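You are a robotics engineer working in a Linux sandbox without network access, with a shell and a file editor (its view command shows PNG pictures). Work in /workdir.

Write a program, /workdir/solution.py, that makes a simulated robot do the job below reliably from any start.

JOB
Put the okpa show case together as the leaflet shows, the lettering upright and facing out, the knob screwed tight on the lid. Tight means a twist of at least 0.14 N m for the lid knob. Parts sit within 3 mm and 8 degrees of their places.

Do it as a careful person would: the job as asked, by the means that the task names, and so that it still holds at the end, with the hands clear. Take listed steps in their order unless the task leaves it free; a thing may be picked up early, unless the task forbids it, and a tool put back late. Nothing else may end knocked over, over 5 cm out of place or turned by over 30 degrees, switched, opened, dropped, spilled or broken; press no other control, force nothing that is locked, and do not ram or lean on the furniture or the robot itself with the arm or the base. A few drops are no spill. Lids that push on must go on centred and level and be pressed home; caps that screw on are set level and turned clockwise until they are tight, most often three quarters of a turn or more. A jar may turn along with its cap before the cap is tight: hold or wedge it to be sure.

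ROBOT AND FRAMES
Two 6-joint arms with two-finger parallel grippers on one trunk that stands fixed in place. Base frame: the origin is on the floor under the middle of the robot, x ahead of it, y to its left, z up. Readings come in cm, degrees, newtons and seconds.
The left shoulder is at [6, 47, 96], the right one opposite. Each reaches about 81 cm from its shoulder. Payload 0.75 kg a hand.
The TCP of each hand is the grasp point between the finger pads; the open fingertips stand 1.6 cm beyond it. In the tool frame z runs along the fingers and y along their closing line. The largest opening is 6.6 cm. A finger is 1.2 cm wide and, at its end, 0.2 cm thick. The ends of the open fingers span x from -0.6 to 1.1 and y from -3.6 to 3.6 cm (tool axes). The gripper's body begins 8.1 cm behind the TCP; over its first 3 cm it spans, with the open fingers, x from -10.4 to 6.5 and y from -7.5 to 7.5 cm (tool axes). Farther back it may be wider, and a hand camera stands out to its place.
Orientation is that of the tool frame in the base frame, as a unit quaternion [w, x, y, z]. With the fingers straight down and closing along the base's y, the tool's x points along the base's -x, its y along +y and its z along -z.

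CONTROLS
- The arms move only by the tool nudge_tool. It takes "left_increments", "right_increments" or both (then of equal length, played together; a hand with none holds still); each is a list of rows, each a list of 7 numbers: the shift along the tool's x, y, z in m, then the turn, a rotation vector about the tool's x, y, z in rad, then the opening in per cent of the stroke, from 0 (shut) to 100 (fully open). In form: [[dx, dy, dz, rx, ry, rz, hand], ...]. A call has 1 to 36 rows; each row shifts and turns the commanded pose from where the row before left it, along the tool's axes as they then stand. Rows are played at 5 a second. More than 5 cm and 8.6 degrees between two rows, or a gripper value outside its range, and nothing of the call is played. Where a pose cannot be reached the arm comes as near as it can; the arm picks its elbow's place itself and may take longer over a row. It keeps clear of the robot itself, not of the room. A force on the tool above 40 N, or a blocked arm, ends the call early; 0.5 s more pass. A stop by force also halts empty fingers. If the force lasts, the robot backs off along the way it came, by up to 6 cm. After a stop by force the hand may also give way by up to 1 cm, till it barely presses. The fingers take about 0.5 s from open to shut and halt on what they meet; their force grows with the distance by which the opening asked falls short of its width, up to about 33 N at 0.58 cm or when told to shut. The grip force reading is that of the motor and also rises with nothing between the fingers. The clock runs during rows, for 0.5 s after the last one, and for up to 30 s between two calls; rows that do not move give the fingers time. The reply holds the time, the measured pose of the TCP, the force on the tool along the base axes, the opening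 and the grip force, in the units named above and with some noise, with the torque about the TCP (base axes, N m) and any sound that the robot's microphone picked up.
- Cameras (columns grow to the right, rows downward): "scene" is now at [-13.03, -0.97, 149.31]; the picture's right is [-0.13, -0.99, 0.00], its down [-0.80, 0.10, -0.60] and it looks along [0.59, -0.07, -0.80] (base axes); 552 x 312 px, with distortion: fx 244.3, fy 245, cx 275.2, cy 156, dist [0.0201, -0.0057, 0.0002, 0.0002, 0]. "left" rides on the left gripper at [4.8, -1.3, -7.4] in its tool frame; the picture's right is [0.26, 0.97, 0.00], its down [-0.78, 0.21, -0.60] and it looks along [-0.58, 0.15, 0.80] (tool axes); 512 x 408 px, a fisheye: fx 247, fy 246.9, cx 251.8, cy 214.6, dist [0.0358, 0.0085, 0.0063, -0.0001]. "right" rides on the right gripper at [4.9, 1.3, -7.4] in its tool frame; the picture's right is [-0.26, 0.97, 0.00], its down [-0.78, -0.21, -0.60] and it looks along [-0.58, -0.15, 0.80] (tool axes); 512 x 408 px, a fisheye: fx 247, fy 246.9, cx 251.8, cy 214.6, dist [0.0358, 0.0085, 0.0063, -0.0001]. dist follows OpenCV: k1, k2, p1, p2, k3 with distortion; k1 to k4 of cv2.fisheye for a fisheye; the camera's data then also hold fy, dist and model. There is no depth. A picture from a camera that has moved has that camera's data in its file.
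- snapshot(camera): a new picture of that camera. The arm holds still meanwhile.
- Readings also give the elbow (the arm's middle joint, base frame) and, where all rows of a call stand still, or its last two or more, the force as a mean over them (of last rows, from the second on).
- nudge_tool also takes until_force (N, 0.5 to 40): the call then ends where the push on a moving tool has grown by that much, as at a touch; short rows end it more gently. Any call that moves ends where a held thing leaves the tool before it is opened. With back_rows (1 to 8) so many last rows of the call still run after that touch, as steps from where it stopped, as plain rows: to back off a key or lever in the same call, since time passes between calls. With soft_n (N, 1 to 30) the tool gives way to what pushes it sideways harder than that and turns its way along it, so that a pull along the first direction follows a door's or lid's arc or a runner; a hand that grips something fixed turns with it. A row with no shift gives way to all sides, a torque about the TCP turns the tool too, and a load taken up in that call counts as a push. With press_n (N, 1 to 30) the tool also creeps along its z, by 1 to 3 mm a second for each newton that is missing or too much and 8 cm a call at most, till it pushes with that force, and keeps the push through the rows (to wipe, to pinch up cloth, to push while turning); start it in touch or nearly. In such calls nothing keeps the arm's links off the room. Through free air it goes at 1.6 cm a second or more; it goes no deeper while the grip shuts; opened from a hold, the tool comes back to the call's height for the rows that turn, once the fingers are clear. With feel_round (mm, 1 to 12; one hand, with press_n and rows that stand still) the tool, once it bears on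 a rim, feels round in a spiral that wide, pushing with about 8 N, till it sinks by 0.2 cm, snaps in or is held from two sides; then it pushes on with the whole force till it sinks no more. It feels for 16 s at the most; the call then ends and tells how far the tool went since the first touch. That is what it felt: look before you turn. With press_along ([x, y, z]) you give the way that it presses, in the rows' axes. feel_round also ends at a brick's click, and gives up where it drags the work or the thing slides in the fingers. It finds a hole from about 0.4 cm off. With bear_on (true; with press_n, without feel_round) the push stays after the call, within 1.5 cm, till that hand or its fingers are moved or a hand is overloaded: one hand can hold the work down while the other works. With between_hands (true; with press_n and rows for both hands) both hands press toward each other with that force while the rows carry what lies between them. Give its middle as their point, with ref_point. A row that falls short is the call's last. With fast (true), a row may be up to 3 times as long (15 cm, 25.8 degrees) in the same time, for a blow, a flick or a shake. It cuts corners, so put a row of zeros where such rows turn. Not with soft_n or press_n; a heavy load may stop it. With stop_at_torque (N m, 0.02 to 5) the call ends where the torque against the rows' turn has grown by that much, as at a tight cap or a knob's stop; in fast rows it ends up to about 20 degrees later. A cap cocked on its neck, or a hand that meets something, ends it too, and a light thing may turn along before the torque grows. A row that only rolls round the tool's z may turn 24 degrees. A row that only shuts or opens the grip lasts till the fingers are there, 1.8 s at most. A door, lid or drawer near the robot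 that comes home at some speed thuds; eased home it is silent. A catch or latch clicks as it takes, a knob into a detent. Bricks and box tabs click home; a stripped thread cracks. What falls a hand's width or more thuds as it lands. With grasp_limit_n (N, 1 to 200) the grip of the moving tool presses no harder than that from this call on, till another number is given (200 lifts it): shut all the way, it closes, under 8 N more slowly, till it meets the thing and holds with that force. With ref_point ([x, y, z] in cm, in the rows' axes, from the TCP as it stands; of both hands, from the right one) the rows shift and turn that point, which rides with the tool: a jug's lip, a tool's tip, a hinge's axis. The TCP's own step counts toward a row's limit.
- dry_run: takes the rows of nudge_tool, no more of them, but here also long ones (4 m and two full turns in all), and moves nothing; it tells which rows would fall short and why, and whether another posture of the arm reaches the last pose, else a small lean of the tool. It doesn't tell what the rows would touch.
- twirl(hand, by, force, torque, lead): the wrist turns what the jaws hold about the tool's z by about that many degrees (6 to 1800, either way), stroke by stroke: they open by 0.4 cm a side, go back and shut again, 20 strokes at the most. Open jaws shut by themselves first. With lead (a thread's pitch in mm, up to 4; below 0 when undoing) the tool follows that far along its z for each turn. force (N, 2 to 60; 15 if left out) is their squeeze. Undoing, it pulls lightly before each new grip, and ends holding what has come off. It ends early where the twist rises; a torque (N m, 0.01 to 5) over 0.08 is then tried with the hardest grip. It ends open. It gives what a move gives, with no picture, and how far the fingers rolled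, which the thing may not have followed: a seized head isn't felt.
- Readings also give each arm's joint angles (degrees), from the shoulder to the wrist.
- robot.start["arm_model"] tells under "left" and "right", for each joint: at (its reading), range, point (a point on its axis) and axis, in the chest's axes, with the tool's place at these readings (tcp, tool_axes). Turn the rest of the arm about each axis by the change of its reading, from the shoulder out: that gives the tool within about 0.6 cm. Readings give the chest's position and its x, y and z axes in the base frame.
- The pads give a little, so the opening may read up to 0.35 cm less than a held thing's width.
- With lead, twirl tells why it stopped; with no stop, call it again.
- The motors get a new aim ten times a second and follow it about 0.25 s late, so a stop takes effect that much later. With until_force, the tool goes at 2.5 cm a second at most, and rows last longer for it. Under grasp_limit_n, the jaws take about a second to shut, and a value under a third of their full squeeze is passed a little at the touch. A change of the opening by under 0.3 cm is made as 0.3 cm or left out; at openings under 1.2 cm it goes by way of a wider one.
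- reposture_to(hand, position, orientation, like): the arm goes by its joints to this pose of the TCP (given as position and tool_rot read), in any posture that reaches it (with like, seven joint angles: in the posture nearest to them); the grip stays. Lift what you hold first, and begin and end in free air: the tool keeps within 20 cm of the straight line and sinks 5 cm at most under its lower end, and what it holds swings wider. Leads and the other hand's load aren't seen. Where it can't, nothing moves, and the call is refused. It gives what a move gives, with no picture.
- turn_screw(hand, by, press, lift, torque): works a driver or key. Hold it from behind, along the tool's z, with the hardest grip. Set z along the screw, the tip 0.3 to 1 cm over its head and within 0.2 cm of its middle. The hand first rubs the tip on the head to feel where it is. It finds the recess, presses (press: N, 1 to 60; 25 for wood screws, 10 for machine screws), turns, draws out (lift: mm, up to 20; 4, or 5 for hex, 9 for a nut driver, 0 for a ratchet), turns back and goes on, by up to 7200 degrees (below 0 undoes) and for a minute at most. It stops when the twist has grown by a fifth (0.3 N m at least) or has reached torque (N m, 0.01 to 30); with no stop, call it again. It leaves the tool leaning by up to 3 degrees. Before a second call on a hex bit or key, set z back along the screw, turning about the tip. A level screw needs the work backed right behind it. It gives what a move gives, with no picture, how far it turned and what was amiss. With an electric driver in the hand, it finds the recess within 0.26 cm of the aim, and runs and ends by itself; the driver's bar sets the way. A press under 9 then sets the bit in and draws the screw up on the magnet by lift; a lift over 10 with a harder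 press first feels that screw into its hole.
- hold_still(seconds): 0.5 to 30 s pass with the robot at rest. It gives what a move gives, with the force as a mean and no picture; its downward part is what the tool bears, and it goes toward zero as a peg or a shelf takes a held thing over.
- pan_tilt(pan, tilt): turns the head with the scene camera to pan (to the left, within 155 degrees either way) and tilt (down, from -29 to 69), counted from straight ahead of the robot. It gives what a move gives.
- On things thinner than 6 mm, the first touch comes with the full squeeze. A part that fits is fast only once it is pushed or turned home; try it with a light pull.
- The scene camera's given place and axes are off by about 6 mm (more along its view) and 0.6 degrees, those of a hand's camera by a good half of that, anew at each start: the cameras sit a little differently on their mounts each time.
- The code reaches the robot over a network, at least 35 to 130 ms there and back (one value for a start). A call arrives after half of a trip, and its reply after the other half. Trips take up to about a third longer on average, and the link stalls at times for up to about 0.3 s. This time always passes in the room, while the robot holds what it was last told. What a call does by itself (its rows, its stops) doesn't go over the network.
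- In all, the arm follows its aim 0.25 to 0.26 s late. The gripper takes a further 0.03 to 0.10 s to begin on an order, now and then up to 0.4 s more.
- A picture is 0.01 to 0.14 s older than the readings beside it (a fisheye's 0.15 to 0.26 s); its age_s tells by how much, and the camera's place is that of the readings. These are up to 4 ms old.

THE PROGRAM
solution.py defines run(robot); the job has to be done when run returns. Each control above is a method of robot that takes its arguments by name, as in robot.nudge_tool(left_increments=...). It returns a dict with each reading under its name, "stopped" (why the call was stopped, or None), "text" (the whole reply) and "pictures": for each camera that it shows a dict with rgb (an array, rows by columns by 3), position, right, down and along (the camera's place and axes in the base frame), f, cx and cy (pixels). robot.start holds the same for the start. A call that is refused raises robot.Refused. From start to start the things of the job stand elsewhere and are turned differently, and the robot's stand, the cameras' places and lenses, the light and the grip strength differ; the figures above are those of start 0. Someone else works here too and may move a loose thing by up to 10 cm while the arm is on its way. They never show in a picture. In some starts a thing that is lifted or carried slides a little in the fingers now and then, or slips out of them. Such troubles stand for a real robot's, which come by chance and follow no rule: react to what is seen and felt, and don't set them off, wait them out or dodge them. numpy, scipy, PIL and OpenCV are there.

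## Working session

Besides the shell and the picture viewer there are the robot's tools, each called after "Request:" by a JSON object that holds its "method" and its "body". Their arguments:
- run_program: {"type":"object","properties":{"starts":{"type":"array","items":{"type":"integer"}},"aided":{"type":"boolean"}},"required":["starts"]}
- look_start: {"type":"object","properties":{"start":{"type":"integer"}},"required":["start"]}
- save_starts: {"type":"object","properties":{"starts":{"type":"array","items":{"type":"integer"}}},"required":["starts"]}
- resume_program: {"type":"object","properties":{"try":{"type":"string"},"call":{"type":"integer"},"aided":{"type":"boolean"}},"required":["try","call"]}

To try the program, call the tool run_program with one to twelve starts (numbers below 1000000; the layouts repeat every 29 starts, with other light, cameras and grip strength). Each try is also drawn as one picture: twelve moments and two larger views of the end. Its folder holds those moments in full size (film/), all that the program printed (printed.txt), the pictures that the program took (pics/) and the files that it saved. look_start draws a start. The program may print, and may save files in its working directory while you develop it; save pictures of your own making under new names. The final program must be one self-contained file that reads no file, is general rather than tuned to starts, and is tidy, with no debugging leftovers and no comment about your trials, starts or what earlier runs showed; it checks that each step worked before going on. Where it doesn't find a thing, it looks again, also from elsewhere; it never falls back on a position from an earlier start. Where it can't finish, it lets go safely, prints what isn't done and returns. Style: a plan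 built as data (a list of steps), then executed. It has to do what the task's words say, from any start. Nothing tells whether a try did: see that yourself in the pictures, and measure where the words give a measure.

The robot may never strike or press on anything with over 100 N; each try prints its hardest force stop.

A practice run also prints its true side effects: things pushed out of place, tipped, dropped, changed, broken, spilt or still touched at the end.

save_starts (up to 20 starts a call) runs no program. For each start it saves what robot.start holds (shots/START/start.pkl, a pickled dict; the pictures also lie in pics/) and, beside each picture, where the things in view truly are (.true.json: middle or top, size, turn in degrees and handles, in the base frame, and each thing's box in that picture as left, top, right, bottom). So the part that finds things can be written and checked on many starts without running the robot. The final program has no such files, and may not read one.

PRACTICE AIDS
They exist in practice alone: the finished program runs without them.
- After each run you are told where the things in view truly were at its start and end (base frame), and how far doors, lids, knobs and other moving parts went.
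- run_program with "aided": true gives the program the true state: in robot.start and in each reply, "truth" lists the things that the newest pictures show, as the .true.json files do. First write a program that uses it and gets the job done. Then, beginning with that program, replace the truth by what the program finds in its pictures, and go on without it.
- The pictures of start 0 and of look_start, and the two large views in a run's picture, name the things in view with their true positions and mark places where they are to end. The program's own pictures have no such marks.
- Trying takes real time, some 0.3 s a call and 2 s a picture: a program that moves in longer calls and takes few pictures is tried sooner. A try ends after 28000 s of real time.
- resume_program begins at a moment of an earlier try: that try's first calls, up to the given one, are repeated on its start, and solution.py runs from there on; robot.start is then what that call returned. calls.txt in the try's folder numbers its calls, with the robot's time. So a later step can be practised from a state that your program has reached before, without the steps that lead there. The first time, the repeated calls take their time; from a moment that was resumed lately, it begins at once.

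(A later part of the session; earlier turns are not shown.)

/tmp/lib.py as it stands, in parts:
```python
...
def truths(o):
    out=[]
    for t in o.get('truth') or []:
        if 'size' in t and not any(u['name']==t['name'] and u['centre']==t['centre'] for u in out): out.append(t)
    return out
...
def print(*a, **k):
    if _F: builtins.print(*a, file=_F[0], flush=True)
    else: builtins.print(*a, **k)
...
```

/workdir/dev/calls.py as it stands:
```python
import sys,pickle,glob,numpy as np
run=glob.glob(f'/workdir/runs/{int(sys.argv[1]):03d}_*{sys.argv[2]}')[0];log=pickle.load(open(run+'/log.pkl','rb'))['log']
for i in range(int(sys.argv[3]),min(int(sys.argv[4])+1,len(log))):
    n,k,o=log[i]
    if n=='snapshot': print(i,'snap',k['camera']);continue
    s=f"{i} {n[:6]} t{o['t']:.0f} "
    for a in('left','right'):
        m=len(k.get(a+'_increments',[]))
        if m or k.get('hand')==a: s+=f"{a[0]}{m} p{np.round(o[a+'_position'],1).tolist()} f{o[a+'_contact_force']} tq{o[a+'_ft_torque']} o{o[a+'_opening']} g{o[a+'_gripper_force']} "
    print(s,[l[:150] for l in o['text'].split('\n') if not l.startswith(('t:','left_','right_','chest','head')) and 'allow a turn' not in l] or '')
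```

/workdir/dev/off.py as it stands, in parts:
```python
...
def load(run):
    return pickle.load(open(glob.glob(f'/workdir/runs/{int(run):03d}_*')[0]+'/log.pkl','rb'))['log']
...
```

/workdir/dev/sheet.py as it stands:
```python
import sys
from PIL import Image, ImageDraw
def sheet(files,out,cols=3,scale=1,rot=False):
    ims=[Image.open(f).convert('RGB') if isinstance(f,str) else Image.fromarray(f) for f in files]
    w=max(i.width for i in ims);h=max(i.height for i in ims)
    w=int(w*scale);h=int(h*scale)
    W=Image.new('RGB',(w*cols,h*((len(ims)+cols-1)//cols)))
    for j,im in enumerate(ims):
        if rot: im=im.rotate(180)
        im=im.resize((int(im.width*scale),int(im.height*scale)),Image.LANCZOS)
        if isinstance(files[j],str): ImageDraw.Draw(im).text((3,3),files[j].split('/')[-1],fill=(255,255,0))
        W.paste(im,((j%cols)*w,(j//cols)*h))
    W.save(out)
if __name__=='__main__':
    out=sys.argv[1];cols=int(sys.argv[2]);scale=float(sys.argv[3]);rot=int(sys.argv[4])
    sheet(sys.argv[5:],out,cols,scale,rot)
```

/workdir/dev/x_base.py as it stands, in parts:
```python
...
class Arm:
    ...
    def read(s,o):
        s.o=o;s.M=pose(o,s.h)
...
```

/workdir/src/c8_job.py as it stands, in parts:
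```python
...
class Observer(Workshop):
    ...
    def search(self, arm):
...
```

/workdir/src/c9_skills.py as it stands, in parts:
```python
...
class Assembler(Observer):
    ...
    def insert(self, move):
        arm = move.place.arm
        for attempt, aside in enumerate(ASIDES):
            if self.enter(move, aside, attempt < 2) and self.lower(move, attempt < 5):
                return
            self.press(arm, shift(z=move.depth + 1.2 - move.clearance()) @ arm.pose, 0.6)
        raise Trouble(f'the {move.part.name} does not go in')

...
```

Request:
{"method": "run_program", "body": {"starts": [53,54,55,56,57,58,59,60,61,62,63,75], "aided": true}}

```text
start 53: the program ran to its end; ended at 1104 s after 538 calls; force stops 0; side effects: none; picture: runs/027_start53/film.png
truly, at the start (base frame, cm): show case plinth middle [43.7, 1.7, 75.3], turned -176.0 degrees; corner post middle [55.0, 43.1, 82.6], turned 95.0 degrees; corner post middle [55.5, 37.1, 82.6], turned -85.0 degrees; corner post middle [55.9, 31.2, 82.6], turned -175.0 degrees; corner post middle [56.4, 25.2, 82.6], turned 5.0 degrees; top frame middle [37.9, 31.2, 75.8], turned -85.0 degrees; lettered pane middle [46.2, -29.5, 81.2], turned -97.0 degrees; short pane middle [49.8, -29.9, 81.2], turned -97.0 degrees; short pane middle [53.5, -30.4, 81.2], turned -97.0 degrees; long plain pane middle [57.2, -30.8, 81.2], turned -97.0 degrees; show case lid middle [34.9, -28.1, 76.8], turned -97.0 degrees; lid knob middle [52.2, 24.7, 76.1], turned -2.0 degrees; yellow t-shirt middle [60.0, 59.4, 77.5], its own corners (two of the hem, then the upper outer ends) [[59.5, 51.4, 74.2], [57.7, 58.9, 74.1], [69.8, 61.1, 74.1], [52.7, 53.4, 74.3]], the middle of its top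 edge [65.2, 68.6, 74.2], 17% lying open; pane board middle [42.6, -29.0, 75.5], turned -97.0 degrees; post board middle [43.4, 31.7, 75.3], turned -85.0 degrees
truly, at the end (base frame, cm): show case plinth middle [36.6, 4.2, 75.3], turned -180.0 degrees; corner post middle [25.2, -3.9, 82.3], turned 0.0 degrees; corner post middle [25.0, 12.1, 82.3], turned -89.0 degrees; top frame middle [36.6, 4.2, 90.2], turned 1.0 degrees; lettered pane middle [36.6, -3.9, 82.9], turned 0.0 degrees; short pane middle [25.1, 4.1, 82.9], turned -90.0 degrees; long plain pane middle [36.6, 12.2, 82.9], turned 0.0 degrees; show case lid middle [36.7, 4.2, 92.3], turned -179.0 degrees; lid knob middle [36.7, 4.2, 94.3], turned -1.0 degrees; post board middle [43.4, 31.7, 75.3], turned -85.0 degrees; pane board middle [42.6, -29.0, 75.5], turned -97.0 degrees
76 stand post 2 in the pl - the post has shifted in the fingers

start 54: the program ran to its end; ended at 1027 s after 559 calls; force stops 0; side effects: none; picture: runs/027_start54/film.png
truly, at the start (base frame, cm): show case plinth middle [47.2, -2.8, 75.3], turned -87.0 degrees; corner post middle [57.6, 40.7, 82.6], turned 88.0 degrees; corner post middle [57.3, 34.7, 82.6], turned -92.0 degrees; corner post middle [57.1, 28.7, 82.6], turned 178.0 degrees; corner post middle [56.9, 22.7, 82.6], turned -2.0 degrees; top frame middle [39.2, 30.9, 75.8], turned -92.0 degrees; lettered pane middle [46.2, -33.0, 81.2], turned -85.0 degrees; short pane middle [49.9, -32.7, 81.2], turned -85.0 degrees; short pane middle [53.6, -32.4, 81.2], turned -85.0 degrees; long plain pane middle [57.2, -32.1, 81.2], turned -85.0 degrees; show case lid middle [34.8, -34.0, 76.8], turned -85.0 degrees; lid knob middle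 [39.2, 30.4, 76.1], turned 88.0 degrees; yellow t-shirt middle [60.0, 59.4, 77.5], its own corners (two of the hem, then the upper outer ends) [[59.5, 51.4, 74.2], [57.7, 58.9, 74.1], [69.8, 61.1, 74.1], [52.7, 53.4, 74.3]], the middle of its top edge [65.2, 68.6, 74.2], 17% lying open; pane board middle [42.6, -33.3, 75.5], turned -85.0 degrees
truly, at the end (base frame, cm): show case plinth middle [33.4, 1.9, 75.3], turned -91.0 degrees; corner post middle [41.2, -9.8, 82.3], turned 89.0 degrees; corner post middle [41.7, 13.2, 82.3], turned 179.0 degrees; corner post middle [25.2, -9.5, 82.3], turned -1.0 degrees; corner post middle [25.7, 13.5, 82.3], turned -92.0 degrees; top frame middle [33.4, 1.9, 90.2], turned 89.0 degrees; lettered pane middle [25.4, 2.0, 82.9], turned -91.0 degrees; short pane middle [33.2, -9.7, 82.9], turned -1.0 degrees; short pane middle [33.7, 13.4, 82.9], turned -1.0 degrees; show case lid middle [33.6, 2.2, 93.0], turned -129.0 degrees; lid knob middle [37.2, 29.6, 76.1], turned 71.0 degrees; pane board middle [42.6, -33.4, 75.5], turned -85.0 degrees; post board middle [44.7, 30.7, 75.3], turned -92.0 degrees
412 set the knob on the st - the knob has shifted in the fingers
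418 set the knob on the st - the knob has shifted in the fingers
424 set the knob on the st - the knob has shifted in the fingers
429 set the knob on the st - the knob has shifted in the fingers
472 set the knob on the st - the knob does not sit right
491 set the knob on the st - the lid is not where it was
496 set the knob on the st - the arm stopped on its way: stopped in row 8 (left hand): the held thi
519 set the knob on the st - the lid is not where it was
530 set the knob on the st - the lid is not where it was

start 55: the program ran to its end; ended at 998 s after 487 calls; force stops 0; side effects: none; picture: runs/027_start55/film.png
truly, at the start (base frame, cm): show case plinth middle [50.5, 9.4, 75.3], turned -103.0 degrees; corner post middle [62.3, 50.6, 82.6], turned 89.0 degrees; corner post middle [62.2, 44.6, 82.6], turned -91.0 degrees; corner post middle [62.2, 38.6, 82.6], turned 179.0 degrees; corner post middle [62.1, 32.6, 82.6], turned -1.0 degrees; top frame middle [44.2, 40.3, 75.8], turned -91.0 degrees; lettered pane middle [51.8, -24.8, 81.2], turned -81.0 degrees; short pane middle [55.5, -24.2, 81.2], turned -81.0 degrees; short pane middle [59.1, -23.7, 81.2], turned -81.0 degrees; long plain pane middle [62.8, -23.1, 81.2], turned -81.0 degrees; show case lid middle [40.5, -26.6, 76.8], turned -81.0 degrees; lid knob middle [44.2, 39.8, 76.1], turned 89.0 degrees; pane board middle [48.2, -25.4, 75.5], turned -81.0 degrees; yellow t-shirt middle [65.0, 69.4, 77.5], its own corners (two of the hem, then the upper outer ends) [[64.5, 61.3, 74.2], [62.7, 68.9, 74.1], [74.8, 71.0, 74.1], [57.7, 63.3, 74.3]], the middle of its top edge [70.3, 78.6, 74.2], 17% lying open
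truly, at the end (base frame, cm): show case plinth middle [38.6, 6.7, 75.3], turned -92.0 degrees; corner post middle [31.0, 18.5, 82.3], turned -92.0 degrees; corner post middle [30.1, -4.6, 82.3], turned -2.0 degrees; top frame middle [38.6, 6.6, 90.2], turned 88.0 degrees; lettered pane middle [30.6, 6.9, 82.9], turned -92.0 degrees; short pane middle [38.1, -4.9, 82.9], turned 178.0 degrees; show case lid middle [38.6, 6.6, 92.3], turned -91.0 degrees; lid knob middle [38.6, 6.6, 94.3], turned 140.0 degrees; post board middle [49.7, 40.3, 75.3], turned -91.0 degrees; pane board middle [47.8, -25.6, 75.5], turned -82.0 degrees

start 56: the program ran to its end; ended at 1196 s after 567 calls; force stops 0; side effects: none; picture: runs/027_start56/film.png
truly, at the start (base frame, cm): show case plinth middle [49.7, -0.4, 75.3], turned -23.0 degrees; corner post middle [59.3, 41.2, 82.6], turned 91.0 degrees; corner post middle [59.3, 35.2, 82.6], turned -89.0 degrees; corner post middle [59.4, 29.2, 82.6], turned -179.0 degrees; corner post middle [59.5, 23.2, 82.6], turned 1.0 degrees; top frame middle [41.4, 30.4, 75.8], turned -89.0 degrees; lettered pane middle [50.7, -32.5, 81.2], turned -83.0 degrees; short pane middle [54.3, -32.0, 81.2], turned -83.0 degrees; short pane middle [58.0, -31.5, 81.2], turned -83.0 degrees; long plain pane middle [61.7, -31.1, 81.2], turned -83.0 degrees; show case lid middle [39.4, -33.9, 76.8], turned -83.0 degrees; lid knob middle [41.4, 29.9, 76.1], turned 91.0 degrees; pane board middle [47.1, -32.9, 75.5], turned -83.0 degrees; yellow t-shirt middle [65.0, 59.4, 77.5], its own corners (two of the hem, then the upper outer ends) [[64.5, 51.3, 74.2], [62.7, 58.9, 74.1], [74.8, 61.0, 74.1], [57.7, 53.3, 74.3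]], the middle of its top edge [70.3, 68.6, 74.2], 17% lying open
truly, at the end (base frame, cm): show case plinth middle [41.0, 4.5, 75.3], turned -4.0 degrees; corner post middle [29.0, -2.8, 82.4], turned -4.0 degrees; corner post middle [30.0, 13.3, 82.4], turned -94.0 degrees; top frame middle [41.0, 4.5, 90.2], turned -4.0 degrees; lettered pane middle [40.4, -3.5, 82.9], turned -4.0 degrees; short pane middle [29.5, 5.3, 82.9], turned -94.0 degrees; long plain pane middle [41.5, 12.5, 82.9], turned -4.0 degrees; show case lid middle [41.0, 4.5, 92.3], turned -3.0 degrees; lid knob middle [41.0, 4.5, 94.3], turned 89.0 degrees; post board middle [46.9, 30.5, 75.3], turned -89.0 degrees; pane board middle [46.8, -33.1, 75.5], turned -83.0 degrees
30 draw the plinth within - the plinth did not follow the fingers

start 57: the program ran to its end; ended at 1165 s after 546 calls; force stops 0; side effects: none; picture: runs/027_start57/film.png
truly, at the start (base frame, cm): show case plinth middle [43.6, -4.2, 75.3], turned 14.0 degrees; corner post middle [55.2, 36.9, 82.6], turned 95.0 degrees; corner post middle [55.7, 30.9, 82.6], turned -85.0 degrees; corner post middle [56.2, 24.9, 82.6], turned -175.0 degrees; corner post middle [56.7, 18.9, 82.6], turned 5.0 degrees; top frame middle [38.2, 24.9, 75.8], turned -85.0 degrees; lettered pane middle [46.6, -36.6, 81.2], turned -91.0 degrees; short pane middle [50.3, -36.7, 81.2], turned -91.0 degrees; short pane middle [54.0, -36.7, 81.2], turned -91.0 degrees; long plain pane middle [57.7, -36.7, 81.2], turned -91.0 degrees; show case lid middle [33.9, -43.2, 76.8], turned 86.0 degrees; lid knob middle [54.7, 12.8, 76.1], turned -23.0 degrees; pane board middle [43.0, -36.6, 75.5], turned -91.0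 degrees; post board middle [43.7, 25.4, 75.3], turned -85.0 degrees; show case leaflet middle [77.0, -8.6, 87.3], turned -86.0 degrees
truly, at the end (base frame, cm): show case plinth middle [37.1, -6.8, 75.3], turned 0.0 degrees; corner post middle [25.5, -14.7, 82.3], turned -1.0 degrees; corner post middle [48.7, 1.1, 82.3], turned 179.0 degrees; corner post middle [25.7, 1.3, 82.3], turned -90.0 degrees; top frame middle [37.1, -6.8, 90.2], turned -1.0 degrees; lettered pane middle [37.1, -14.8, 82.9], turned -1.0 degrees; short pane middle [25.6, -6.6, 82.9], turned -91.0 degrees; long plain pane middle [37.2, 1.2, 82.9], turned 179.0 degrees; show case lid middle [37.2, -6.7, 92.3], turned -1.0 degrees; lid knob middle [37.2, -6.7, 94.3], turned -27.0 degrees; pane board middle [43.0, -36.6, 75.5], turned -91.0 degrees; post board middle [43.7, 25.4, 75.3], turned -85.0 degrees; yellow t-shirt middle [60.0, 54.4, 77.5], its own corners (two of the hem, then the upper outer ends) [[59.5, 46.3, 74.2], [57.7, 53.9, 74.1], [69.8, 56.0, 74.1], [52.7, 48.3, 74.3]], the middle of its top edge [65.3, 63.6, 74.2], 17% lying open
30 draw the plinth within - the plinth did not follow the fingers
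60 stand post 1 in the pl - the post has shifted in the fingers
93 stand post 1 in the pl - no way to bring the post to its place

start 58: the program ran to its end; ended at 1091 s after 511 calls; force stops 0; side effects: none; picture: runs/027_start58/film.png
truly, at the start (base frame, cm): show case plinth middle [51.9, 1.2, 75.3], turned -93.0 degrees; corner post middle [61.4, 41.8, 82.6], turned 87.0 degrees; corner post middle [61.1, 35.9, 82.6], turned -93.0 degrees; corner post middle [60.7, 29.9, 82.6], turned 177.0 degrees; corner post middle [60.3, 23.9, 82.6], turned -3.0 degrees; top frame middle [42.8, 32.4, 75.8], turned -93.0 degrees; lettered pane middle [51.7, -29.9, 81.2], turned -83.0 degrees; short pane middle [55.4, -29.5, 81.2], turned -83.0 degrees; short pane middle [59.1, -29.0, 81.2], turned -83.0 degrees; long plain pane middle [62.7, -28.6, 81.2], turned -83.0 degrees; show case lid middle [40.4, -31.3, 76.8], turned -83.0 degrees; lid knob middle [56.7, 19.9, 76.1], turned -6.0 degrees; yellow t-shirt middle [65.0, 59.4, 77.5], its own corners (two of the hem, then the upper outer ends) [[64.5, 51.3, 74.2], [62.7, 58.9, 74.1], [74.8, 61.0, 74.1], [57.7, 53.3, 74.3]], the middle of its top edge [70.3, 68.6, 74.2], 17% lying open
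truly, at the end (base frame, cm): show case plinth middle [38.9, 3.8, 75.3], turned -91.0 degrees; corner post middle [30.7, -7.6, 82.3], turned -1.0 degrees; corner post middle [31.0, 15.4, 82.3], turned -91.0 degrees; top frame middle [38.9, 3.7, 90.2], turned 89.0 degrees; lettered pane middle [30.9, 3.8, 82.9], turned -91.0 degrees; short pane middle [38.8, -7.8, 82.9], turned -1.0 degrees; show case lid middle [38.9, 3.7, 92.3], turned -91.0 degrees; lid knob middle [38.9, 3.7, 94.3], turned -90.0 degrees; post board middle [48.3, 32.1, 75.3], turned -93.0 degrees; pane board middle [48.1, -30.4, 75.5], turned -83.0 degrees

start 59: the program ran to its end; ended at 1130 s after 539 calls; force stops 0; side effects: none; picture: runs/027_start59/film.png
truly, at the start (base frame, cm): show case plinth middle [39.5, -6.9, 75.3], turned -180.0 degrees; corner post middle [55.3, 31.5, 82.6], turned 85.0 degrees; corner post middle [54.8, 25.5, 82.6], turned -95.0 degrees; corner post middle [54.2, 19.5, 82.6], turned 175.0 degrees; corner post middle [53.7, 13.6, 82.6], turned -5.0 degrees; top frame middle [36.5, 22.7, 75.8], turned -95.0 degrees; lettered pane middle [46.3, -36.5, 81.2], turned -93.0 degrees; short pane middle [50.0, -36.7, 81.2], turned -93.0 degrees; short pane middle [53.7, -36.9, 81.2], turned -93.0 degrees; long plain pane middle [57.4, -37.1, 81.2], turned -93.0 degrees; show case lid middle [34.9, -35.9, 76.8], turned -93.0 degrees; lid knob middle [36.4, 22.2, 76.1], turned 85.0 degrees; pane board middle [42.7, -36.3, 75.5], turned -93.0 degrees; post board middle [41.9, 22.2, 75.3], turned -95.0 degrees; show case leaflet middle [76.4, 2.1, 87.3], turned -75.0 degrees
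truly, at the end (base frame, cm): show case plinth middle [36.5, -6.7, 75.3], turned 179.0 degrees; corner post middle [24.8, -14.5, 82.4], turned -1.0 degrees; corner post middle [25.1, 1.6, 82.4], turned -91.0 degrees; top frame middle [36.5, -6.7, 90.2], turned 179.0 degrees; lettered pane middle [36.5, -14.7, 82.9], turned -1.0 degrees; short pane middle [25.0, -6.3, 82.9], turned 89.0 degrees; show case lid middle [36.6, -6.6, 92.3], turned 179.0 degrees; lid knob middle [36.6, -6.6, 94.3], turned -60.0 degrees; pane board middle [42.7, -36.3, 75.5], turned -93.0 degrees; post board middle [41.9, 22.2, 75.3], turned -95.0 degrees; yellow t-shirt middle [60.0, 54.4, 77.5], its own corners (two of the hem, then the upper outer ends) [[59.5, 46.3, 74.2], [57.7, 53.9, 74.1], [69.8, 56.0, 74.1], [52.7, 48.3, 74.3]], the middle of its top edge [65.3, 63.6, 74.2], 17% lying open
220 slide in short pane 1 - the short pane is wedged between the posts
419 lay the lid in the fra - the arm stopped on its way: stopped in row 13 (right hand): the held t
426 lay the lid in the fra - the lid is not where it was

start 60: the program ran to its end; ended at 1014 s after 484 calls; force stops 0; side effects: none; picture: runs/027_start60/film.png
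truly, at the start (base frame, cm): show case plinth middle [37.9, 4.2, 75.3], turned 85.0 degrees; corner post middle [56.8, 45.1, 82.6], turned 91.0 degrees; corner post middle [56.9, 39.1, 82.6], turned -89.0 degrees; corner post middle [57.1, 33.1, 82.6], turned -179.0 degrees; corner post middle [57.2, 27.1, 82.6], turned 1.0 degrees; top frame middle [39.0, 34.1, 75.8], turned -89.0 degrees; lettered pane middle [46.1, -25.5, 81.2], turned -90.0 degrees; short pane middle [49.8, -25.5, 81.2], turned -90.0 degrees; short pane middle [53.5, -25.5, 81.2], turned -90.0 degrees; long plain pane middle [57.2, -25.5, 81.2], turned -90.0 degrees; show case lid middle [34.7, -25.5, 76.8], turned -90.0 degrees; lid knob middle [52.9, 31.9, 76.1], turned -90.0 degrees; pane board middle [42.5, -25.5, 75.5], turned -90.0 degrees; yellow t-shirt middle [60.0, 64.4, 77.5], its own corners (two of the hem, then the upper outer ends) [[59.5, 56.3, 74.2], [57.7, 63.9, 74.1], [69.8, 66.0, 74.1], [52.7, 58.3, 74.3]], the middle of its top edge [65.3, 73.6, 74.2], 17% lying open
truly, at the end (base frame, cm): show case plinth middle [33.3, 3.8, 75.3], turned 90.0 degrees; corner post middle [41.3, -7.7, 82.3], turned 90.0 degrees; corner post middle [25.3, -7.8, 82.3], turned 0.0 degrees; corner post middle [25.3, 15.2, 82.3], turned -90.0 degrees; top frame middle [33.3, 3.8, 90.2], turned 90.0 degrees; lettered pane middle [25.3, 3.7, 82.9], turned -90.0 degrees; short pane middle [33.3, -7.7, 82.9], turned 0.0 degrees; long plain pane middle [41.3, 3.8, 82.9], turned -90.0 degrees; show case lid middle [33.3, 3.8, 92.3], turned 90.0 degrees; lid knob middle [33.3, 3.8, 94.3], turned -146.0 degrees; post board middle [44.5, 34.3, 75.3], turned -89.0 degrees; pane board middle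 [42.5, -25.5, 75.5], turned -90.0 degrees

start 61: the program ran to its end; ended at 1188 s after 555 calls; force stops 0; side effects: none; picture: runs/027_start61/film.png
truly, at the start (base frame, cm): show case plinth middle [45.9, -9.6, 75.3], turned -176.0 degrees; corner post middle [55.2, 31.2, 82.6], turned 95.0 degrees; corner post middle [55.8, 25.3, 82.6], turned -85.0 degrees; corner post middle [56.4, 19.3, 82.6], turned -175.0 degrees; corner post middle [56.9, 13.3, 82.6], turned 5.0 degrees; top frame middle [38.3, 19.1, 75.8], turned -85.0 degrees; lettered pane middle [46.2, -37.4, 81.2], turned -94.0 degrees; short pane middle [49.9, -37.7, 81.2], turned -94.0 degrees; short pane middle [53.6, -37.9, 81.2], turned -94.0 degrees; long plain pane middle [57.3, -38.2, 81.2], turned -94.0 degrees; show case lid middle [34.8, -36.5, 76.8], turned -94.0 degrees; lid knob middle [50.8, 32.5, 76.1], turned 2.0 degrees; post board middle [43.8, 19.6, 75.3], turned -85.0 degrees; pane board middle [42.6, -37.1, 75.5], turned -94.0 degrees
truly, at the end (base frame, cm): show case plinth middle [36.9, -7.4, 75.3], turned -179.0 degrees; corner post middle [25.5, -15.5, 82.3], turned 1.0 degrees; corner post middle [25.4, 0.6, 82.3], turned -89.0 degrees; top frame middle [36.9, -7.4, 90.2], turned 1.0 degrees; lettered pane middle [36.9, -15.4, 82.9], turned 0.0 degrees; short pane middle [25.4, -7.4, 82.9], turned 90.0 degrees; show case lid middle [36.9, -7.4, 92.3], turned -179.0 degrees; lid knob middle [36.9, -7.4, 94.3], turned -71.0 degrees; pane board middle [42.6, -37.1, 75.5], turned -94.0 degrees; post board middle [43.8, 19.6, 75.3], turned -85.0 degrees; yellow t-shirt middle [60.0, 49.4, 77.5], its own corners (two of the hem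, then the upper outer ends) [[59.5, 41.3, 74.2], [57.7, 48.9, 74.1], [69.8, 51.0, 74.1], [52.7, 43.3, 74.3]], the middle of its top edge [65.3, 58.6, 74.2], 17% lying open
360 slide in the lettered  - the lettered pane has shifted in the fingers

start 62: the program ran to its end; ended at 1065 s after 514 calls; force stops 0; side effects: none; picture: runs/027_start62/film.png
truly, at the start (base frame, cm): show case plinth middle [48.7, 7.0, 75.3], turned -105.0 degrees; corner post middle [59.1, 49.7, 82.6], turned 86.0 degrees; corner post middle [58.7, 43.7, 82.6], turned -94.0 degrees; corner post middle [58.4, 37.7, 82.6], turned 176.0 degrees; corner post middle [58.0, 31.7, 82.6], turned -4.0 degrees; top frame middle [40.5, 40.4, 75.8], turned -94.0 degrees; lettered pane middle [51.9, -26.2, 81.2], turned -86.0 degrees; short pane middle [55.6, -26.0, 81.2], turned -86.0 degrees; short pane middle [59.2, -25.7, 81.2], turned -86.0 degrees; long plain pane middle [62.9, -25.4, 81.2], turned -86.0 degrees; show case lid middle [41.0, -23.7, 76.8], turned 86.0 degrees; lid knob middle [40.5, 39.9, 76.1], turned 86.0 degrees; post board middle [46.0, 40.0, 75.3], turned -94.0 degrees; pane board middle [48.3, -26.5, 75.5], turned -86.0 degrees; show case leaflet middle [79.4, 19.9, 87.3], turned -102.0 degrees
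truly, at the end (base frame, cm): show case plinth middle [38.7, 6.9, 75.3], turned -89.0 degrees; corner post middle [30.9, -4.8, 82.3], turned 1.0 degrees; corner post middle [30.5, 18.3, 82.3], turned -89.0 degrees; top frame middle [38.7, 6.8, 90.2], turned 91.0 degrees; lettered pane middle [30.7, 6.7, 82.9], turned -89.0 degrees; short pane middle [39.0, -4.7, 82.9], turned -179.0 degrees; show case lid middle [38.7, 6.8, 92.3], turned -88.0 degrees; lid knob middle [38.7, 6.8, 94.3], turned 64.0 degrees; post board middle [46.0, 40.0, 75.3], turned -94.0 degrees; pane board middle [48.3, -26.5, 75.5], turned -86.0 degrees

start 63: the program ran to its end; ended at 1140 s after 519 calls; force stops 0; side effects: none; picture: runs/027_start63/film.png
truly, at the start (base frame, cm): show case plinth middle [44.5, -0.8, 75.3], turned -16.0 degrees; corner post middle [58.2, 40.8, 82.6], turned 90.0 degrees; corner post middle [58.2, 34.8, 82.6], turned -90.0 degrees; corner post middle [58.3, 28.8, 82.6], turned -180.0 degrees; corner post middle [58.3, 22.8, 82.6], turned 0.0 degrees; top frame middle [40.3, 30.1, 75.8], turned -90.0 degrees; lettered pane middle [51.5, -30.3, 81.2], turned -92.0 degrees; short pane middle [55.2, -30.4, 81.2], turned -92.0 degrees; short pane middle [58.9, -30.5, 81.2], turned -92.0 degrees; long plain pane middle [62.6, -30.6, 81.2], turned -92.0 degrees; show case lid middle [38.5, -35.1, 76.8], turned 98.0 degrees; lid knob middle [40.3, 29.6, 76.1], turned 90.0 degrees; post board middle [45.8, 30.2, 75.3], turned -90.0 degrees; pane board middle [47.9, -30.1, 75.5], turned -92.0 degrees
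truly, at the end (base frame, cm): show case plinth middle [41.6, 4.2, 75.3], turned -2.0 degrees; corner post middle [29.8, -3.3, 82.3], turned -2.0 degrees; corner post middle [30.4, 12.7, 82.3], turned -92.0 degrees; top frame middle [41.7, 4.2, 90.2], turned -2.0 degrees; lettered pane middle [41.4, -3.8, 82.9], turned -2.0 degrees; short pane middle [30.1, 4.7, 82.9], turned -93.0 degrees; long plain pane middle [42.0, 12.2, 82.9], turned -3.0 degrees; show case lid middle [41.7, 4.2, 92.3], turned 178.0 degrees; lid knob middle [41.7, 4.2, 94.3], turned 158.0 degrees; post board middle [45.7, 30.2, 75.3], turned -90.0 degrees; pane board middle [47.9, -30.1, 75.5], turned -92.0 degrees
14 draw the plinth within - the plinth is not where it was

start 75: the program ran to its end; ended at 1039 s after 513 calls; force stops 0; side effects: none; picture: runs/027_start75/film.png
truly, at the start (base frame, cm): show case plinth middle [46.4, 4.5, 75.3], turned 19.0 degrees; corner post middle [62.3, 48.2, 82.6], turned 88.0 degrees; corner post middle [62.1, 42.2, 82.6], turned -92.0 degrees; corner post middle [61.9, 36.2, 82.6], turned 178.0 degrees; corner post middle [61.7, 30.2, 82.6], turned -2.0 degrees; top frame middle [44.0, 38.4, 75.8], turned -92.0 degrees; lettered pane middle [51.0, -27.7, 81.2], turned -84.0 degrees; short pane middle [54.7, -27.3, 81.2], turned -84.0 degrees; short pane middle [58.4, -26.9, 81.2], turned -84.0 degrees; long plain pane middle [62.0, -26.5, 81.2], turned -84.0 degrees; show case lid middle [39.7, -28.9, 76.8], turned -84.0 degrees; lid knob middle [60.6, 22.7, 75.7], turned 147.0 degrees; pane board middle [47.4, -28.1, 75.5], turned -84.0 degrees; yellow t-shirt middle [65.0, 64.4, 77.5], its own corners (two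 of the hem, then the upper outer ends) [[64.5, 56.3, 74.2], [62.7, 63.9, 74.1], [74.8, 66.0, 74.1], [57.7, 58.3, 74.3]], the middle of its top edge [70.3, 73.6, 74.2], 17% lying open; show case leaflet middle [78.4, 1.4, 87.3], turned -92.0 degrees
truly, at the end (base frame, cm): show case plinth middle [42.7, 9.3, 75.3], turned 11.0 degrees; corner post middle [29.9, 15.0, 82.3], turned -79.0 degrees; corner post middle [33.0, -0.8, 82.3], turned 11.0 degrees; top frame middle [42.7, 9.3, 90.2], turned 11.0 degrees; lettered pane middle [44.3, 1.4, 82.9], turned 11.0 degrees; short pane middle [31.4, 7.2, 82.9], turned -79.0 degrees; long plain pane middle [41.2, 17.2, 82.9], turned 11.0 degrees; show case lid middle [42.8, 9.3, 92.3], turned -168.0 degrees; lid knob middle [42.8, 9.3, 94.3], turned 170.0 degrees; post board middle [49.5, 38.2, 75.3], turned -92.0 degrees; pane board middle [47.4, -28.1, 75.5], turned -84.0 degrees
```

```bash
cd /workdir; awk '/DONE .* lay the lid/{f=1} f' runs/027_start54/dev.txt | cut -c1-200 | head -120
```

```text
DONE 397 lay the lid in the frame cpu 124
  truth [{'name': 'show case lid', 'centre': [33.3, 2.0, 92.3], 'yaw': 89.0, 'tilt': 0, 'foot_top_z': [90.4, 94.2]}] [33.98  1.59 90.45 -0.02  0.06 88.49]
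   wide 404 l plinth same 0.79 [ 0.06 -0.11  0.18  0.13 -0.21 -0.14]
knob          cost 0.4 seat [0. 0.] | l tilt 0 at [0. 0. 2.] c0.4 c0.0 d0
   wide 406 l plinth same 0.88 [-0.02  0.03  0.18  0.02 -0.18  0.09]
   wide 406 l knob same 0.78 [-0.03  0.01  0.16 -0.11 -0.21  0.62]
  at grasp [ 0.09 -0.03  0.08  0.16 -0.04 -0.09] [0.03 0.06 0.06 0.18 0.09 1.1 ]
   wide 412 l knob JUMP 0.86 [ 0.01 -0.08  0.14 -8.17  0.65 -2.79]
  in hand moved [-0.17  0.02  0.14  1.91  7.98 -2.89] [0.02 0.01 0.04 0.44 0.58 0.93] 3.26
set the knob on the stud: the knob has shifted in the fingers
TROUBLE 412 ['fit', 'carry_out', 'take_up', 'fetch', 'as_planned']
knob          cost 0.0 seat [0. 0.] | l tilt 8^ at [-0.  -0.1  1.7] c0.0 c0.0 d0
   wide 418 r knob JUMP 0.90 [ 0.03 -0.11 -0.21 10.75 -0.12  3.47]
  in hand moved [ 0.49 -0.06 -0.5  -1.48 -8.64  2.85] [0.22 0.03 0.24 0.89 0.95 0.88] 3.2
set the knob on the stud: the knob has shifted in the fingers
TROUBLE 418 ['fit', 'carry_out', 'bring', 'as_planned']
knob          cost 0.0 seat [0. 0.] | l tilt 1 at [0.1 0.3 2.3] c0.0 c0.0 d0
   wide 423 l knob JUMP 0.76 [ -0.01   0.01   0.48 -11.13   3.12   0.31]
   wide 424 r knob same 0.82 [-0.11  0.4  -0.2   8.15  5.52  1.36]
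  in hand moved [-0.38  0.    0.32 -7.43  5.83  1.12] [0.27 0.04 0.26 1.88 1.67 0.97] 3.2
set the knob on the stud: the knob has shifted in the fingers
TROUBLE 424 ['fit', 'carry_out', 'bring', 'as_planned']
knob          cost 0.0 seat [0. 0.] | l tilt 9^ at [-0. -0.  2.] c0.0 c0.0 d0
   wide 429 r knob same 1.00 [ 0.03  0.07 -0.19  1.57 -4.15 -0.1 ]
  in hand moved [-0.04  0.02  0.03  8.72 -0.63  0.45] [0.25 0.02 0.23 0.75 0.86 0.88] 3.2
set the knob on the stud: the knob has shifted in the fingers
TROUBLE 429 ['fit', 'carry_out', 'bring', 'as_planned']
knob          cost 0.0 seat [0. 0.] | l tilt 5^ at [-0.  -0.1  2. ] c0.0 c0.0 d0
   wide 435 r knob same 1.00 [ 0.31  0.   -0.07  4.83 -4.57 -0.37]
  in hand moved [ 0.24  0.01  0.14 -1.77 -2.79  0.24] [0.19 0.02 0.22 1.7  0.86 0.87] 3.2
  in hand moved [-0.03 -0.01 -0.03 -2.85 -0.09  0.29] [0.02 0.01 0.04 0.7  0.65 0.72] 3.2
   line [-0.07 -0.04  1.44  0.09 -0.18 -0.02]
   line [ 0.02 -0.06  1.44 -0.27 -0.43  0.06]
  felt [ 0.27 -0.05  0.76 -0.19 -1.27  0.14] 0.06 [-0.5  0.1 15. ]
  in hand moved [ 0.01  0.    0.   -1.5   0.6   0.07] [0.02 0.01 0.04 0.72 0.64 0.57] 3.16
   line [-0.08 -0.01  1.21 -0.04  0.32 -0.26]
   line [-0.02  0.05  1.22  0.12  0.02  0.11]
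  felt [ 0.28 -0.01  0.76 -0.13 -1.42  0.18] 0.06 [-0.4  0.  15.7]
   see 456 r top frame 0.41 51 False
  in hand moved [-0.05 -0.    0.07  1.37  0.36  0.17] [0.02 0.01 0.04 0.67 0.61 0.53] 3.16
   wide 458 l knob same 0.61 [-0.02 -0.05 -0.09  0.9   0.08 -0.01]
   line [-0.04  0.18  1.28  0.78  0.13  0.02]
   line [-0.03  0.05  0.89  0.37 -0.08 -0.2 ]
  felt [ 0.09 -0.04 -0.06 -0.13 -0.5  -0.13] -0.76 [ 0.8 -1.1  9.7]
   wide 462 r lid same 0.73 [-0.06 -0.14  0.01 -0.13 -0.04 -0.28]
  in hand moved [ 0.01  0.    0.12 -0.97  0.81  0.12] [0.12 0.02 0.1  2.2  1.05 0.7 ] 3.2
  dip [ 0.01 -0.07  0.08 -0.59  0.7   0.16] 0.07 -0.62 [ 0.8 -1.1  9.7]
  down -0.7 [-0.07 -0.07  0.07  0.03 -0.31  0.03] [ 2.9 -4.1  5.5]
   wide 468 l knob JUMP 0.62 [ 0.01  0.08  0.02 -0.53  0.32 -0.88]
   wide 470 r knob same 0.97 [-0.05 -0.41 -0.6  -0.82  0.06  0.2 ]
   wide 472 l knob same 0.89 [-0.37  0.11 -0.47  0.21  0.69  0.78]
  left 4 [-0.1  -0.1   0.8  -0.51 -0.41  0.72] [0.15 0.27 0.02 0.39 0.4  1.54]
set the knob on the stud: the knob does not sit right
TROUBLE 472 ['fit', 'carry_out', 'confirm']
knob          cost 0.0 seat [0. 0.] | l tilt 0 at [-0.  0.  2.] c0.0 c0.0 d0
   wide 478 l knob same 0.76 [ 0.14  0.06 -0.74  0.25  0.87 -0.42]
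   wide 480 l knob same 0.70 [-0.15  0.02 -0.68  0.21  0.72 -0.53]
  at grasp [ 0.07 -0.05  0.13 -0.1   0.39  0.32] [0.05 0.02 0.08 0.44 0.45 1.19]
   see 484 l lid 0.19 25 False
   see 484 l top frame 0.26 20 False
   see 484 l pane board 0.08 3 False
  in hand moved [ 0.06  0.01 -0.3   3.46 -0.22  1.42] [0.04 0.02 0.04 0.8  1.09 1.17] 3.16
   see 487 l lid 0.16 18 False
   see 487 l top frame 0.18 12 False
   see 487 l post board 0.11 4 False
   wide 487 l knob JUMP 0.73 [ 0.04 -0.05 -0.02 -1.22 -1.37 -1.75]
   see 488 r lid 0.34 62 False
  in hand moved [-0.    0.   -0.03 -1.08  1.04 -2.05] [0.03 0.02 0.04 0.6  0.76 1.06] 3.16
   see 490 l lid 0.22 25 False
   see 490 l top frame 0.36 24 False
   see 491 r lid 0.33 51 False
  in hand moved [ 0.02 -0.   -0.01  0.79 -0.61 -0.78] [0.03 0.02 0.04 0.5  0.57 0.91] 3.16
set the knob on the stud: the lid is not where it was
TROUBLE 491 ['fit', 'carry_out', 'bring', 'miss']
   see 495 s lid 0.18 8 False
knob          cost 0.0 seat [0. 0.] | l tilt 3 at [-0.   0.   2.2] c0.0 c0.0 d0
  !! 496 nudge_tool stopped in row 8 (left hand): the held thing left the tool; the commanded pose is now the measured one ['heard: thud', 'stopped in row 8 (left hand): the held thing left the tool; 
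set the knob on the stud: the arm stopped on its way: stopped in row 8 (left hand): the held thing left the tool; the commanded pose is now the measured one
TROUBLE 496 ['fit', 'carry_out', 'bring', 'travel', 'drive', 'follow']
   see 499 s lid 0.18 8 False
   wide 503 l pane board same 0.91 [-0.15 -0.26 -0.04  0.02  0.08 -0.25]
   see 503 l lid 0.33 25 False
knob          cost 0.4 seat [0. 0.] | l tilt 0 at [0. 0. 2.] c0.4 c0.0 d0
  at grasp [-0.05 -0.09  0.09  0.15 -0.2   0.03] [0.08 0.07 0.06 0.47 0.68 1.11]
   see 511 l knob 0.42 28 False
  in hand moved [-0.05  0.    0.01 -0.03 -0.04  0.01] [ 0.12  0.03  0.17 10.41  1.79  3.06] 3.26
   see 514 l lid 0.20 31 False
   see 515 r lid 0.36 60 False
  in hand moved [-0.03 -0.01  0.07 -2.75  4.84 -6.49] [0.03 0.02 0.04 0.71 0.62 1.01] 3.26
   see 518 l lid 0.19 31 False
   see 519 r lid 0.21 31 False
   wide 519 r top frame same 0.79 [-0.17 -0.18 -0.26 -0.32  0.2   0.32]
   wide 519 r knob same 0.96 [ 0.22 -0.06 -0.06  2.45 -7.48  0.56]
  in hand moved [-0.01 -0.03 -0.02  1.4  -3.99 -0.82] [0.23 0.02 0.22 0.81 1.27 0.94] 3.26
set the knob on the stud: the lid is not where it was
TROUBLE 519 ['fit', 'carry_out', 'bring', 'miss']
   see 523 s lid 0.30 13 False
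knob          cost 0.0 seat [0. 0.] | l tilt 2 at [-0.2 -0.   1.8] c0.0 c0.0 d0
   see 526 l lid 0.34 46 False
   see 527 r lid 0.34 61 False
  in hand moved [ 0.13  0.01 -0.06  0.18  0.03  0.27] [0.02 0.01 0.04 0.58 0.72 0.91] 3.26
   see 529 l lid 0.27 37 False
   wide 529 l knob JUMP 0.73 [ 0.1   0.01 -0.04  1.03 -9.56  7.34]
   see 530 r lid 0.39 59 False
  in hand moved [ 0.13  0.06 -0.04  2.63 -5.53  7.09] [0.03 0.01 0.04 0.54 1.1  0.84] 3.23
set the knob on the stud: the lid is not where it was
TROUBLE 530 ['fit', 'carry_out', 'bring', 'miss']
knob          cost 0.5 seat [37.9 29.3] | l tilt 5 at [0.1 0.  1.9] c0.0 c0.5 d0
   see 533 l knob 0.43 30 False
   wide 534 r top frame same 0.91 [ 0.2  -0.12 -0.77  0.92 -0.61  0.56]
  in hand moved [-0.   -0.   -0.   -0.01 -0.    0.  ] [ 0.2   0.02  0.3  20.01  3.19  1.03] 3.23
   see 535 l knob 0.41 28 False
   see 536 r lid 0.21 32 False
  in hand moved [ 0. -0. -0. -0. -0.  0.] [ 0.28  0.03  0.43 28.29  4.38  1.2 ] 3.23
   see 538 l knob 0.44 30 False
   see 539 r lid 0.28 43 False
   wide 539 r plinth same 0.82 [-0.06 -0.01  0.08 -0.37  0.07 -0.33]
  in hand moved [-0.  0. -0. -0. -0. -0.] [ 0.29  0.03  0.44 29.14  4.51  1.21] 3.23
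   line [-0.16 -0.    1.08 -0.04  4.01  0.47]
   line [ 0.14 -0.1   1.07 -0.38  0.14  0.44]
```

```bash
cd /workdir; python3 dev/lv.py runs/027_start54 4 0.75 -o 412:156,130,356,290 417:156,130,356,290 418:130,100,380,330 424:130,100,380,330 429:130,100,380,330 435:130,100,380,330 462:130,100,380,330 467:130,100,380,330 470:130,100,380,330 472:130,100,380,330 480:130,100,380,330 484; python3 dev/calls.py 27 start54 460 497 | cut -c1-150
```

```text
460 snap left
461 nudge_ t819 l6 p[34.0, 2.6, 95.0] f[0.8, -1.1, 9.7] tq[0.42, 0.13, 0.02] o3.2 g25.4  
462 snap right
463 nudge_ t820 l3 p[33.9, 2.7, 95.0] f[2.9, -4.1, 5.5] tq[0.54, 0.16, 0.0] o3.2 g25.5  
464 nudge_ t821 l2 p[33.8, 2.8, 95.0] f[-0.2, 1.0, -0.4] tq[0.1, -0.01, -0.01] o3.2 g25.0  
465 nudge_ t823 l2 p[33.8, 2.7, 95.0] f[-0.3, 0.2, -0.4] tq[-0.08, 0.0, -0.03] o5.41 g0.0  
466 nudge_ t825 l7 p[30.4, 2.1, 98.9] f[0.8, -1.3, -2.1] tq[-0.05, 0.01, -0.06] o5.41 g0.0  
467 snap right
468 snap left
469 nudge_ t833 r33 p[21.1, -9.1, 102.9] f[1.6, 3.0, 0.3] tq[0.0, 0.04, -0.03] o6.6 g0.1  
470 snap right
471 nudge_ t838 l19 p[29.4, 9.4, 104.3] f[1.7, -2.9, 1.0] tq[0.04, 0.05, -0.06] o6.6 g0.0  
472 snap left
473 hold_s t840  
474 nudge_ t843 l13 p[28.9, 40.2, 105.2] f[2.9, -0.4, 1.7] tq[0.06, -0.04, -0.01] o6.6 g0.1  
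475 nudge_ t847 r17 p[29.8, -39.6, 105.6] f[0.2, 0.9, -1.3] tq[-0.01, -0.04, -0.05] o6.6 g0.1  
476 snap scene
477 nudge_ t855 l14 p[31.8, 5.6, 100.4] f[-2.3, 4.8, -1.0] tq[-0.03, -0.03, -0.02] o5.41 g0.1  
478 snap left
479 nudge_ t857 l6 p[33.1, 3.5, 97.1] f[-2.2, 4.6, -1.6] tq[-0.04, 0.04, 0.04] o5.41 g0.1  
480 snap left
481 nudge_ t859 l4 p[33.7, 2.5, 95.5] f[-3.1, 4.5, -0.8] tq[0.05, 0.04, 0.02] o5.41 g0.1  
482 nudge_ t860 l2 p[33.8, 2.5, 95.5] f[-0.1, 0.9, 2.2] tq[0.15, 0.14, 0.0] o3.16 g26.7  
483 nudge_ t863 l10 p[33.9, 2.4, 99.2] f[-3.4, 6.2, -4.3] tq[-0.05, -0.04, -0.04] o3.16 g26.8  
484 snap left
485 nudge_ t869 l24 p[33.7, 2.7, 99.0] f[1.7, -4.3, -1.8] tq[0.03, 0.06, -0.03] o3.16 g26.8  
486 nudge_ t873 r15 p[35.6, -8.8, 101.7] f[-2.2, -3.8, -0.7] tq[-0.07, 0.02, 0.02] o6.6 g0.1  
487 snap left
488 snap right
489 nudge_ t877 r9 p[35.9, -10.8, 96.2] f[0.5, 0.0, 1.6] tq[-0.06, 0.01, -0.04] o6.6 g0.1  
490 snap left
491 snap right
492 hold_s t880  
493 nudge_ t885 l21 p[29.0, 40.1, 105.3] f[1.7, -0.5, 0.9] tq[0.02, -0.02, 0.03] o3.16 g26.8  
494 nudge_ t890 r19 p[29.8, -39.6, 105.9] f[3.3, 2.4, 1.8] tq[-0.01, -0.02, 0.06] o6.6 g0.1  
495 snap scene
496 nudge_ t896 l22 p[36.0, 29.1, 107.6] f[0.8, -1.3, 0.5] tq[-0.01, 0.05, 0.02] o0.0 g18.4  ['heard: thud', 'stopped in row 8 (left hand): the held t
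497 hold_s t898  
```

View /workdir/pics/a.png

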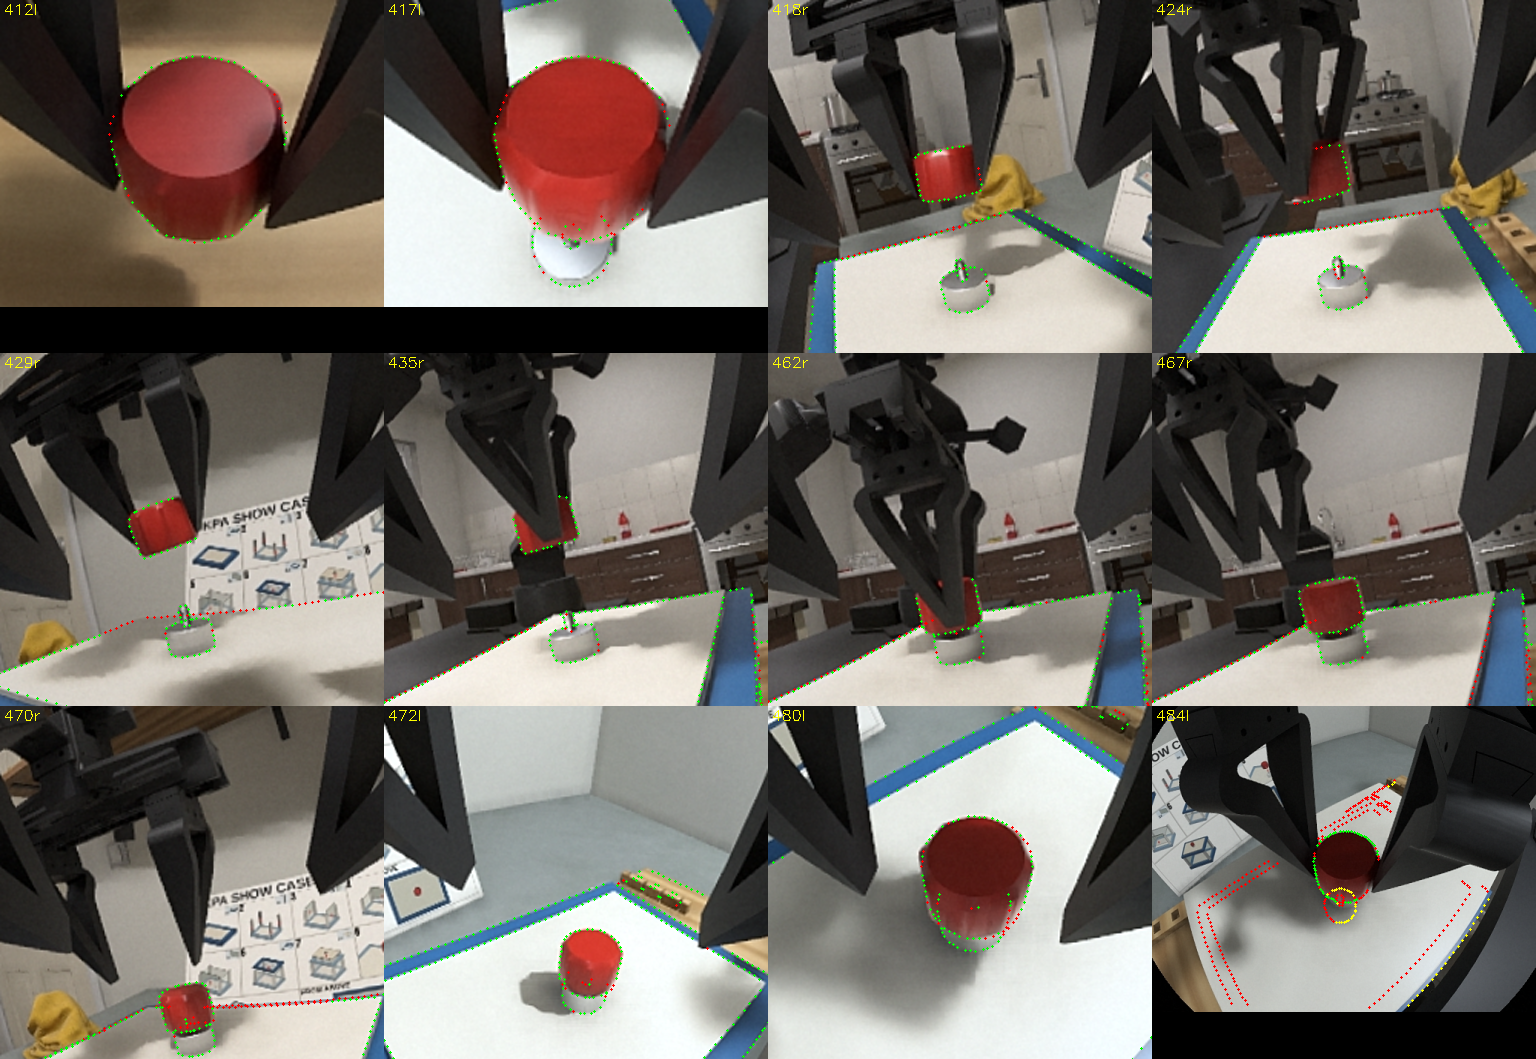

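```bash
cd /workdir; export OMP_NUM_THREADS=1; cat > /tmp/a.py <<'E'
import sys; sys.path.insert(0,'/workdir/dev')
from off import *
import re
for run in sorted(glob.glob('runs/02[567]_start*')):
    txt=open(run+'/dev.txt').read()
    m=re.search(r'DONE (\d+) lay the lid',txt)
    if not m: continue
    a=int(m.group(1));m2=re.search(r'DONE (\d+) set the knob',txt);b=int(m2.group(1)) if m2 else a+70
    log=pickle.load(open(run+'/log.pkl','rb'))['log']
    out=[]
    for n in range(a,min(b,len(log))):
        nm,k,o=log[n]
        if nm=='snapshot' and (2.9<o['left_opening']<3.5 or 2.9<o['right_opening']<3.5):
            t=[t for t in truths(o) if t['name']=='lid knob']
            if t: out.append(t[0]['tilt'])
    seg=txt[m.start():m2.start() if m2 else None]
    g=re.findall(r'knob +cost.*?\| (\w tilt \d+)',seg)
    print(run[5:],g[0],out[:16],'jumps',len(re.findall(r'knob JUMP',seg)),'felt',len(re.findall('felt',seg)),'tr',seg.count('TROUBLE'))
E
python3 /tmp/a.py
```

```text
Traceback (most recent call last):
  File "/tmp/a.py", line 13, in <module>
    if nm=='snapshot' and (2.9<o['left_opening']<3.5 or 2.9<o['right_opening']<3.5):
                               ~^^^^^^^^^^^^^^^^
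KeyError: 'left_opening'
```

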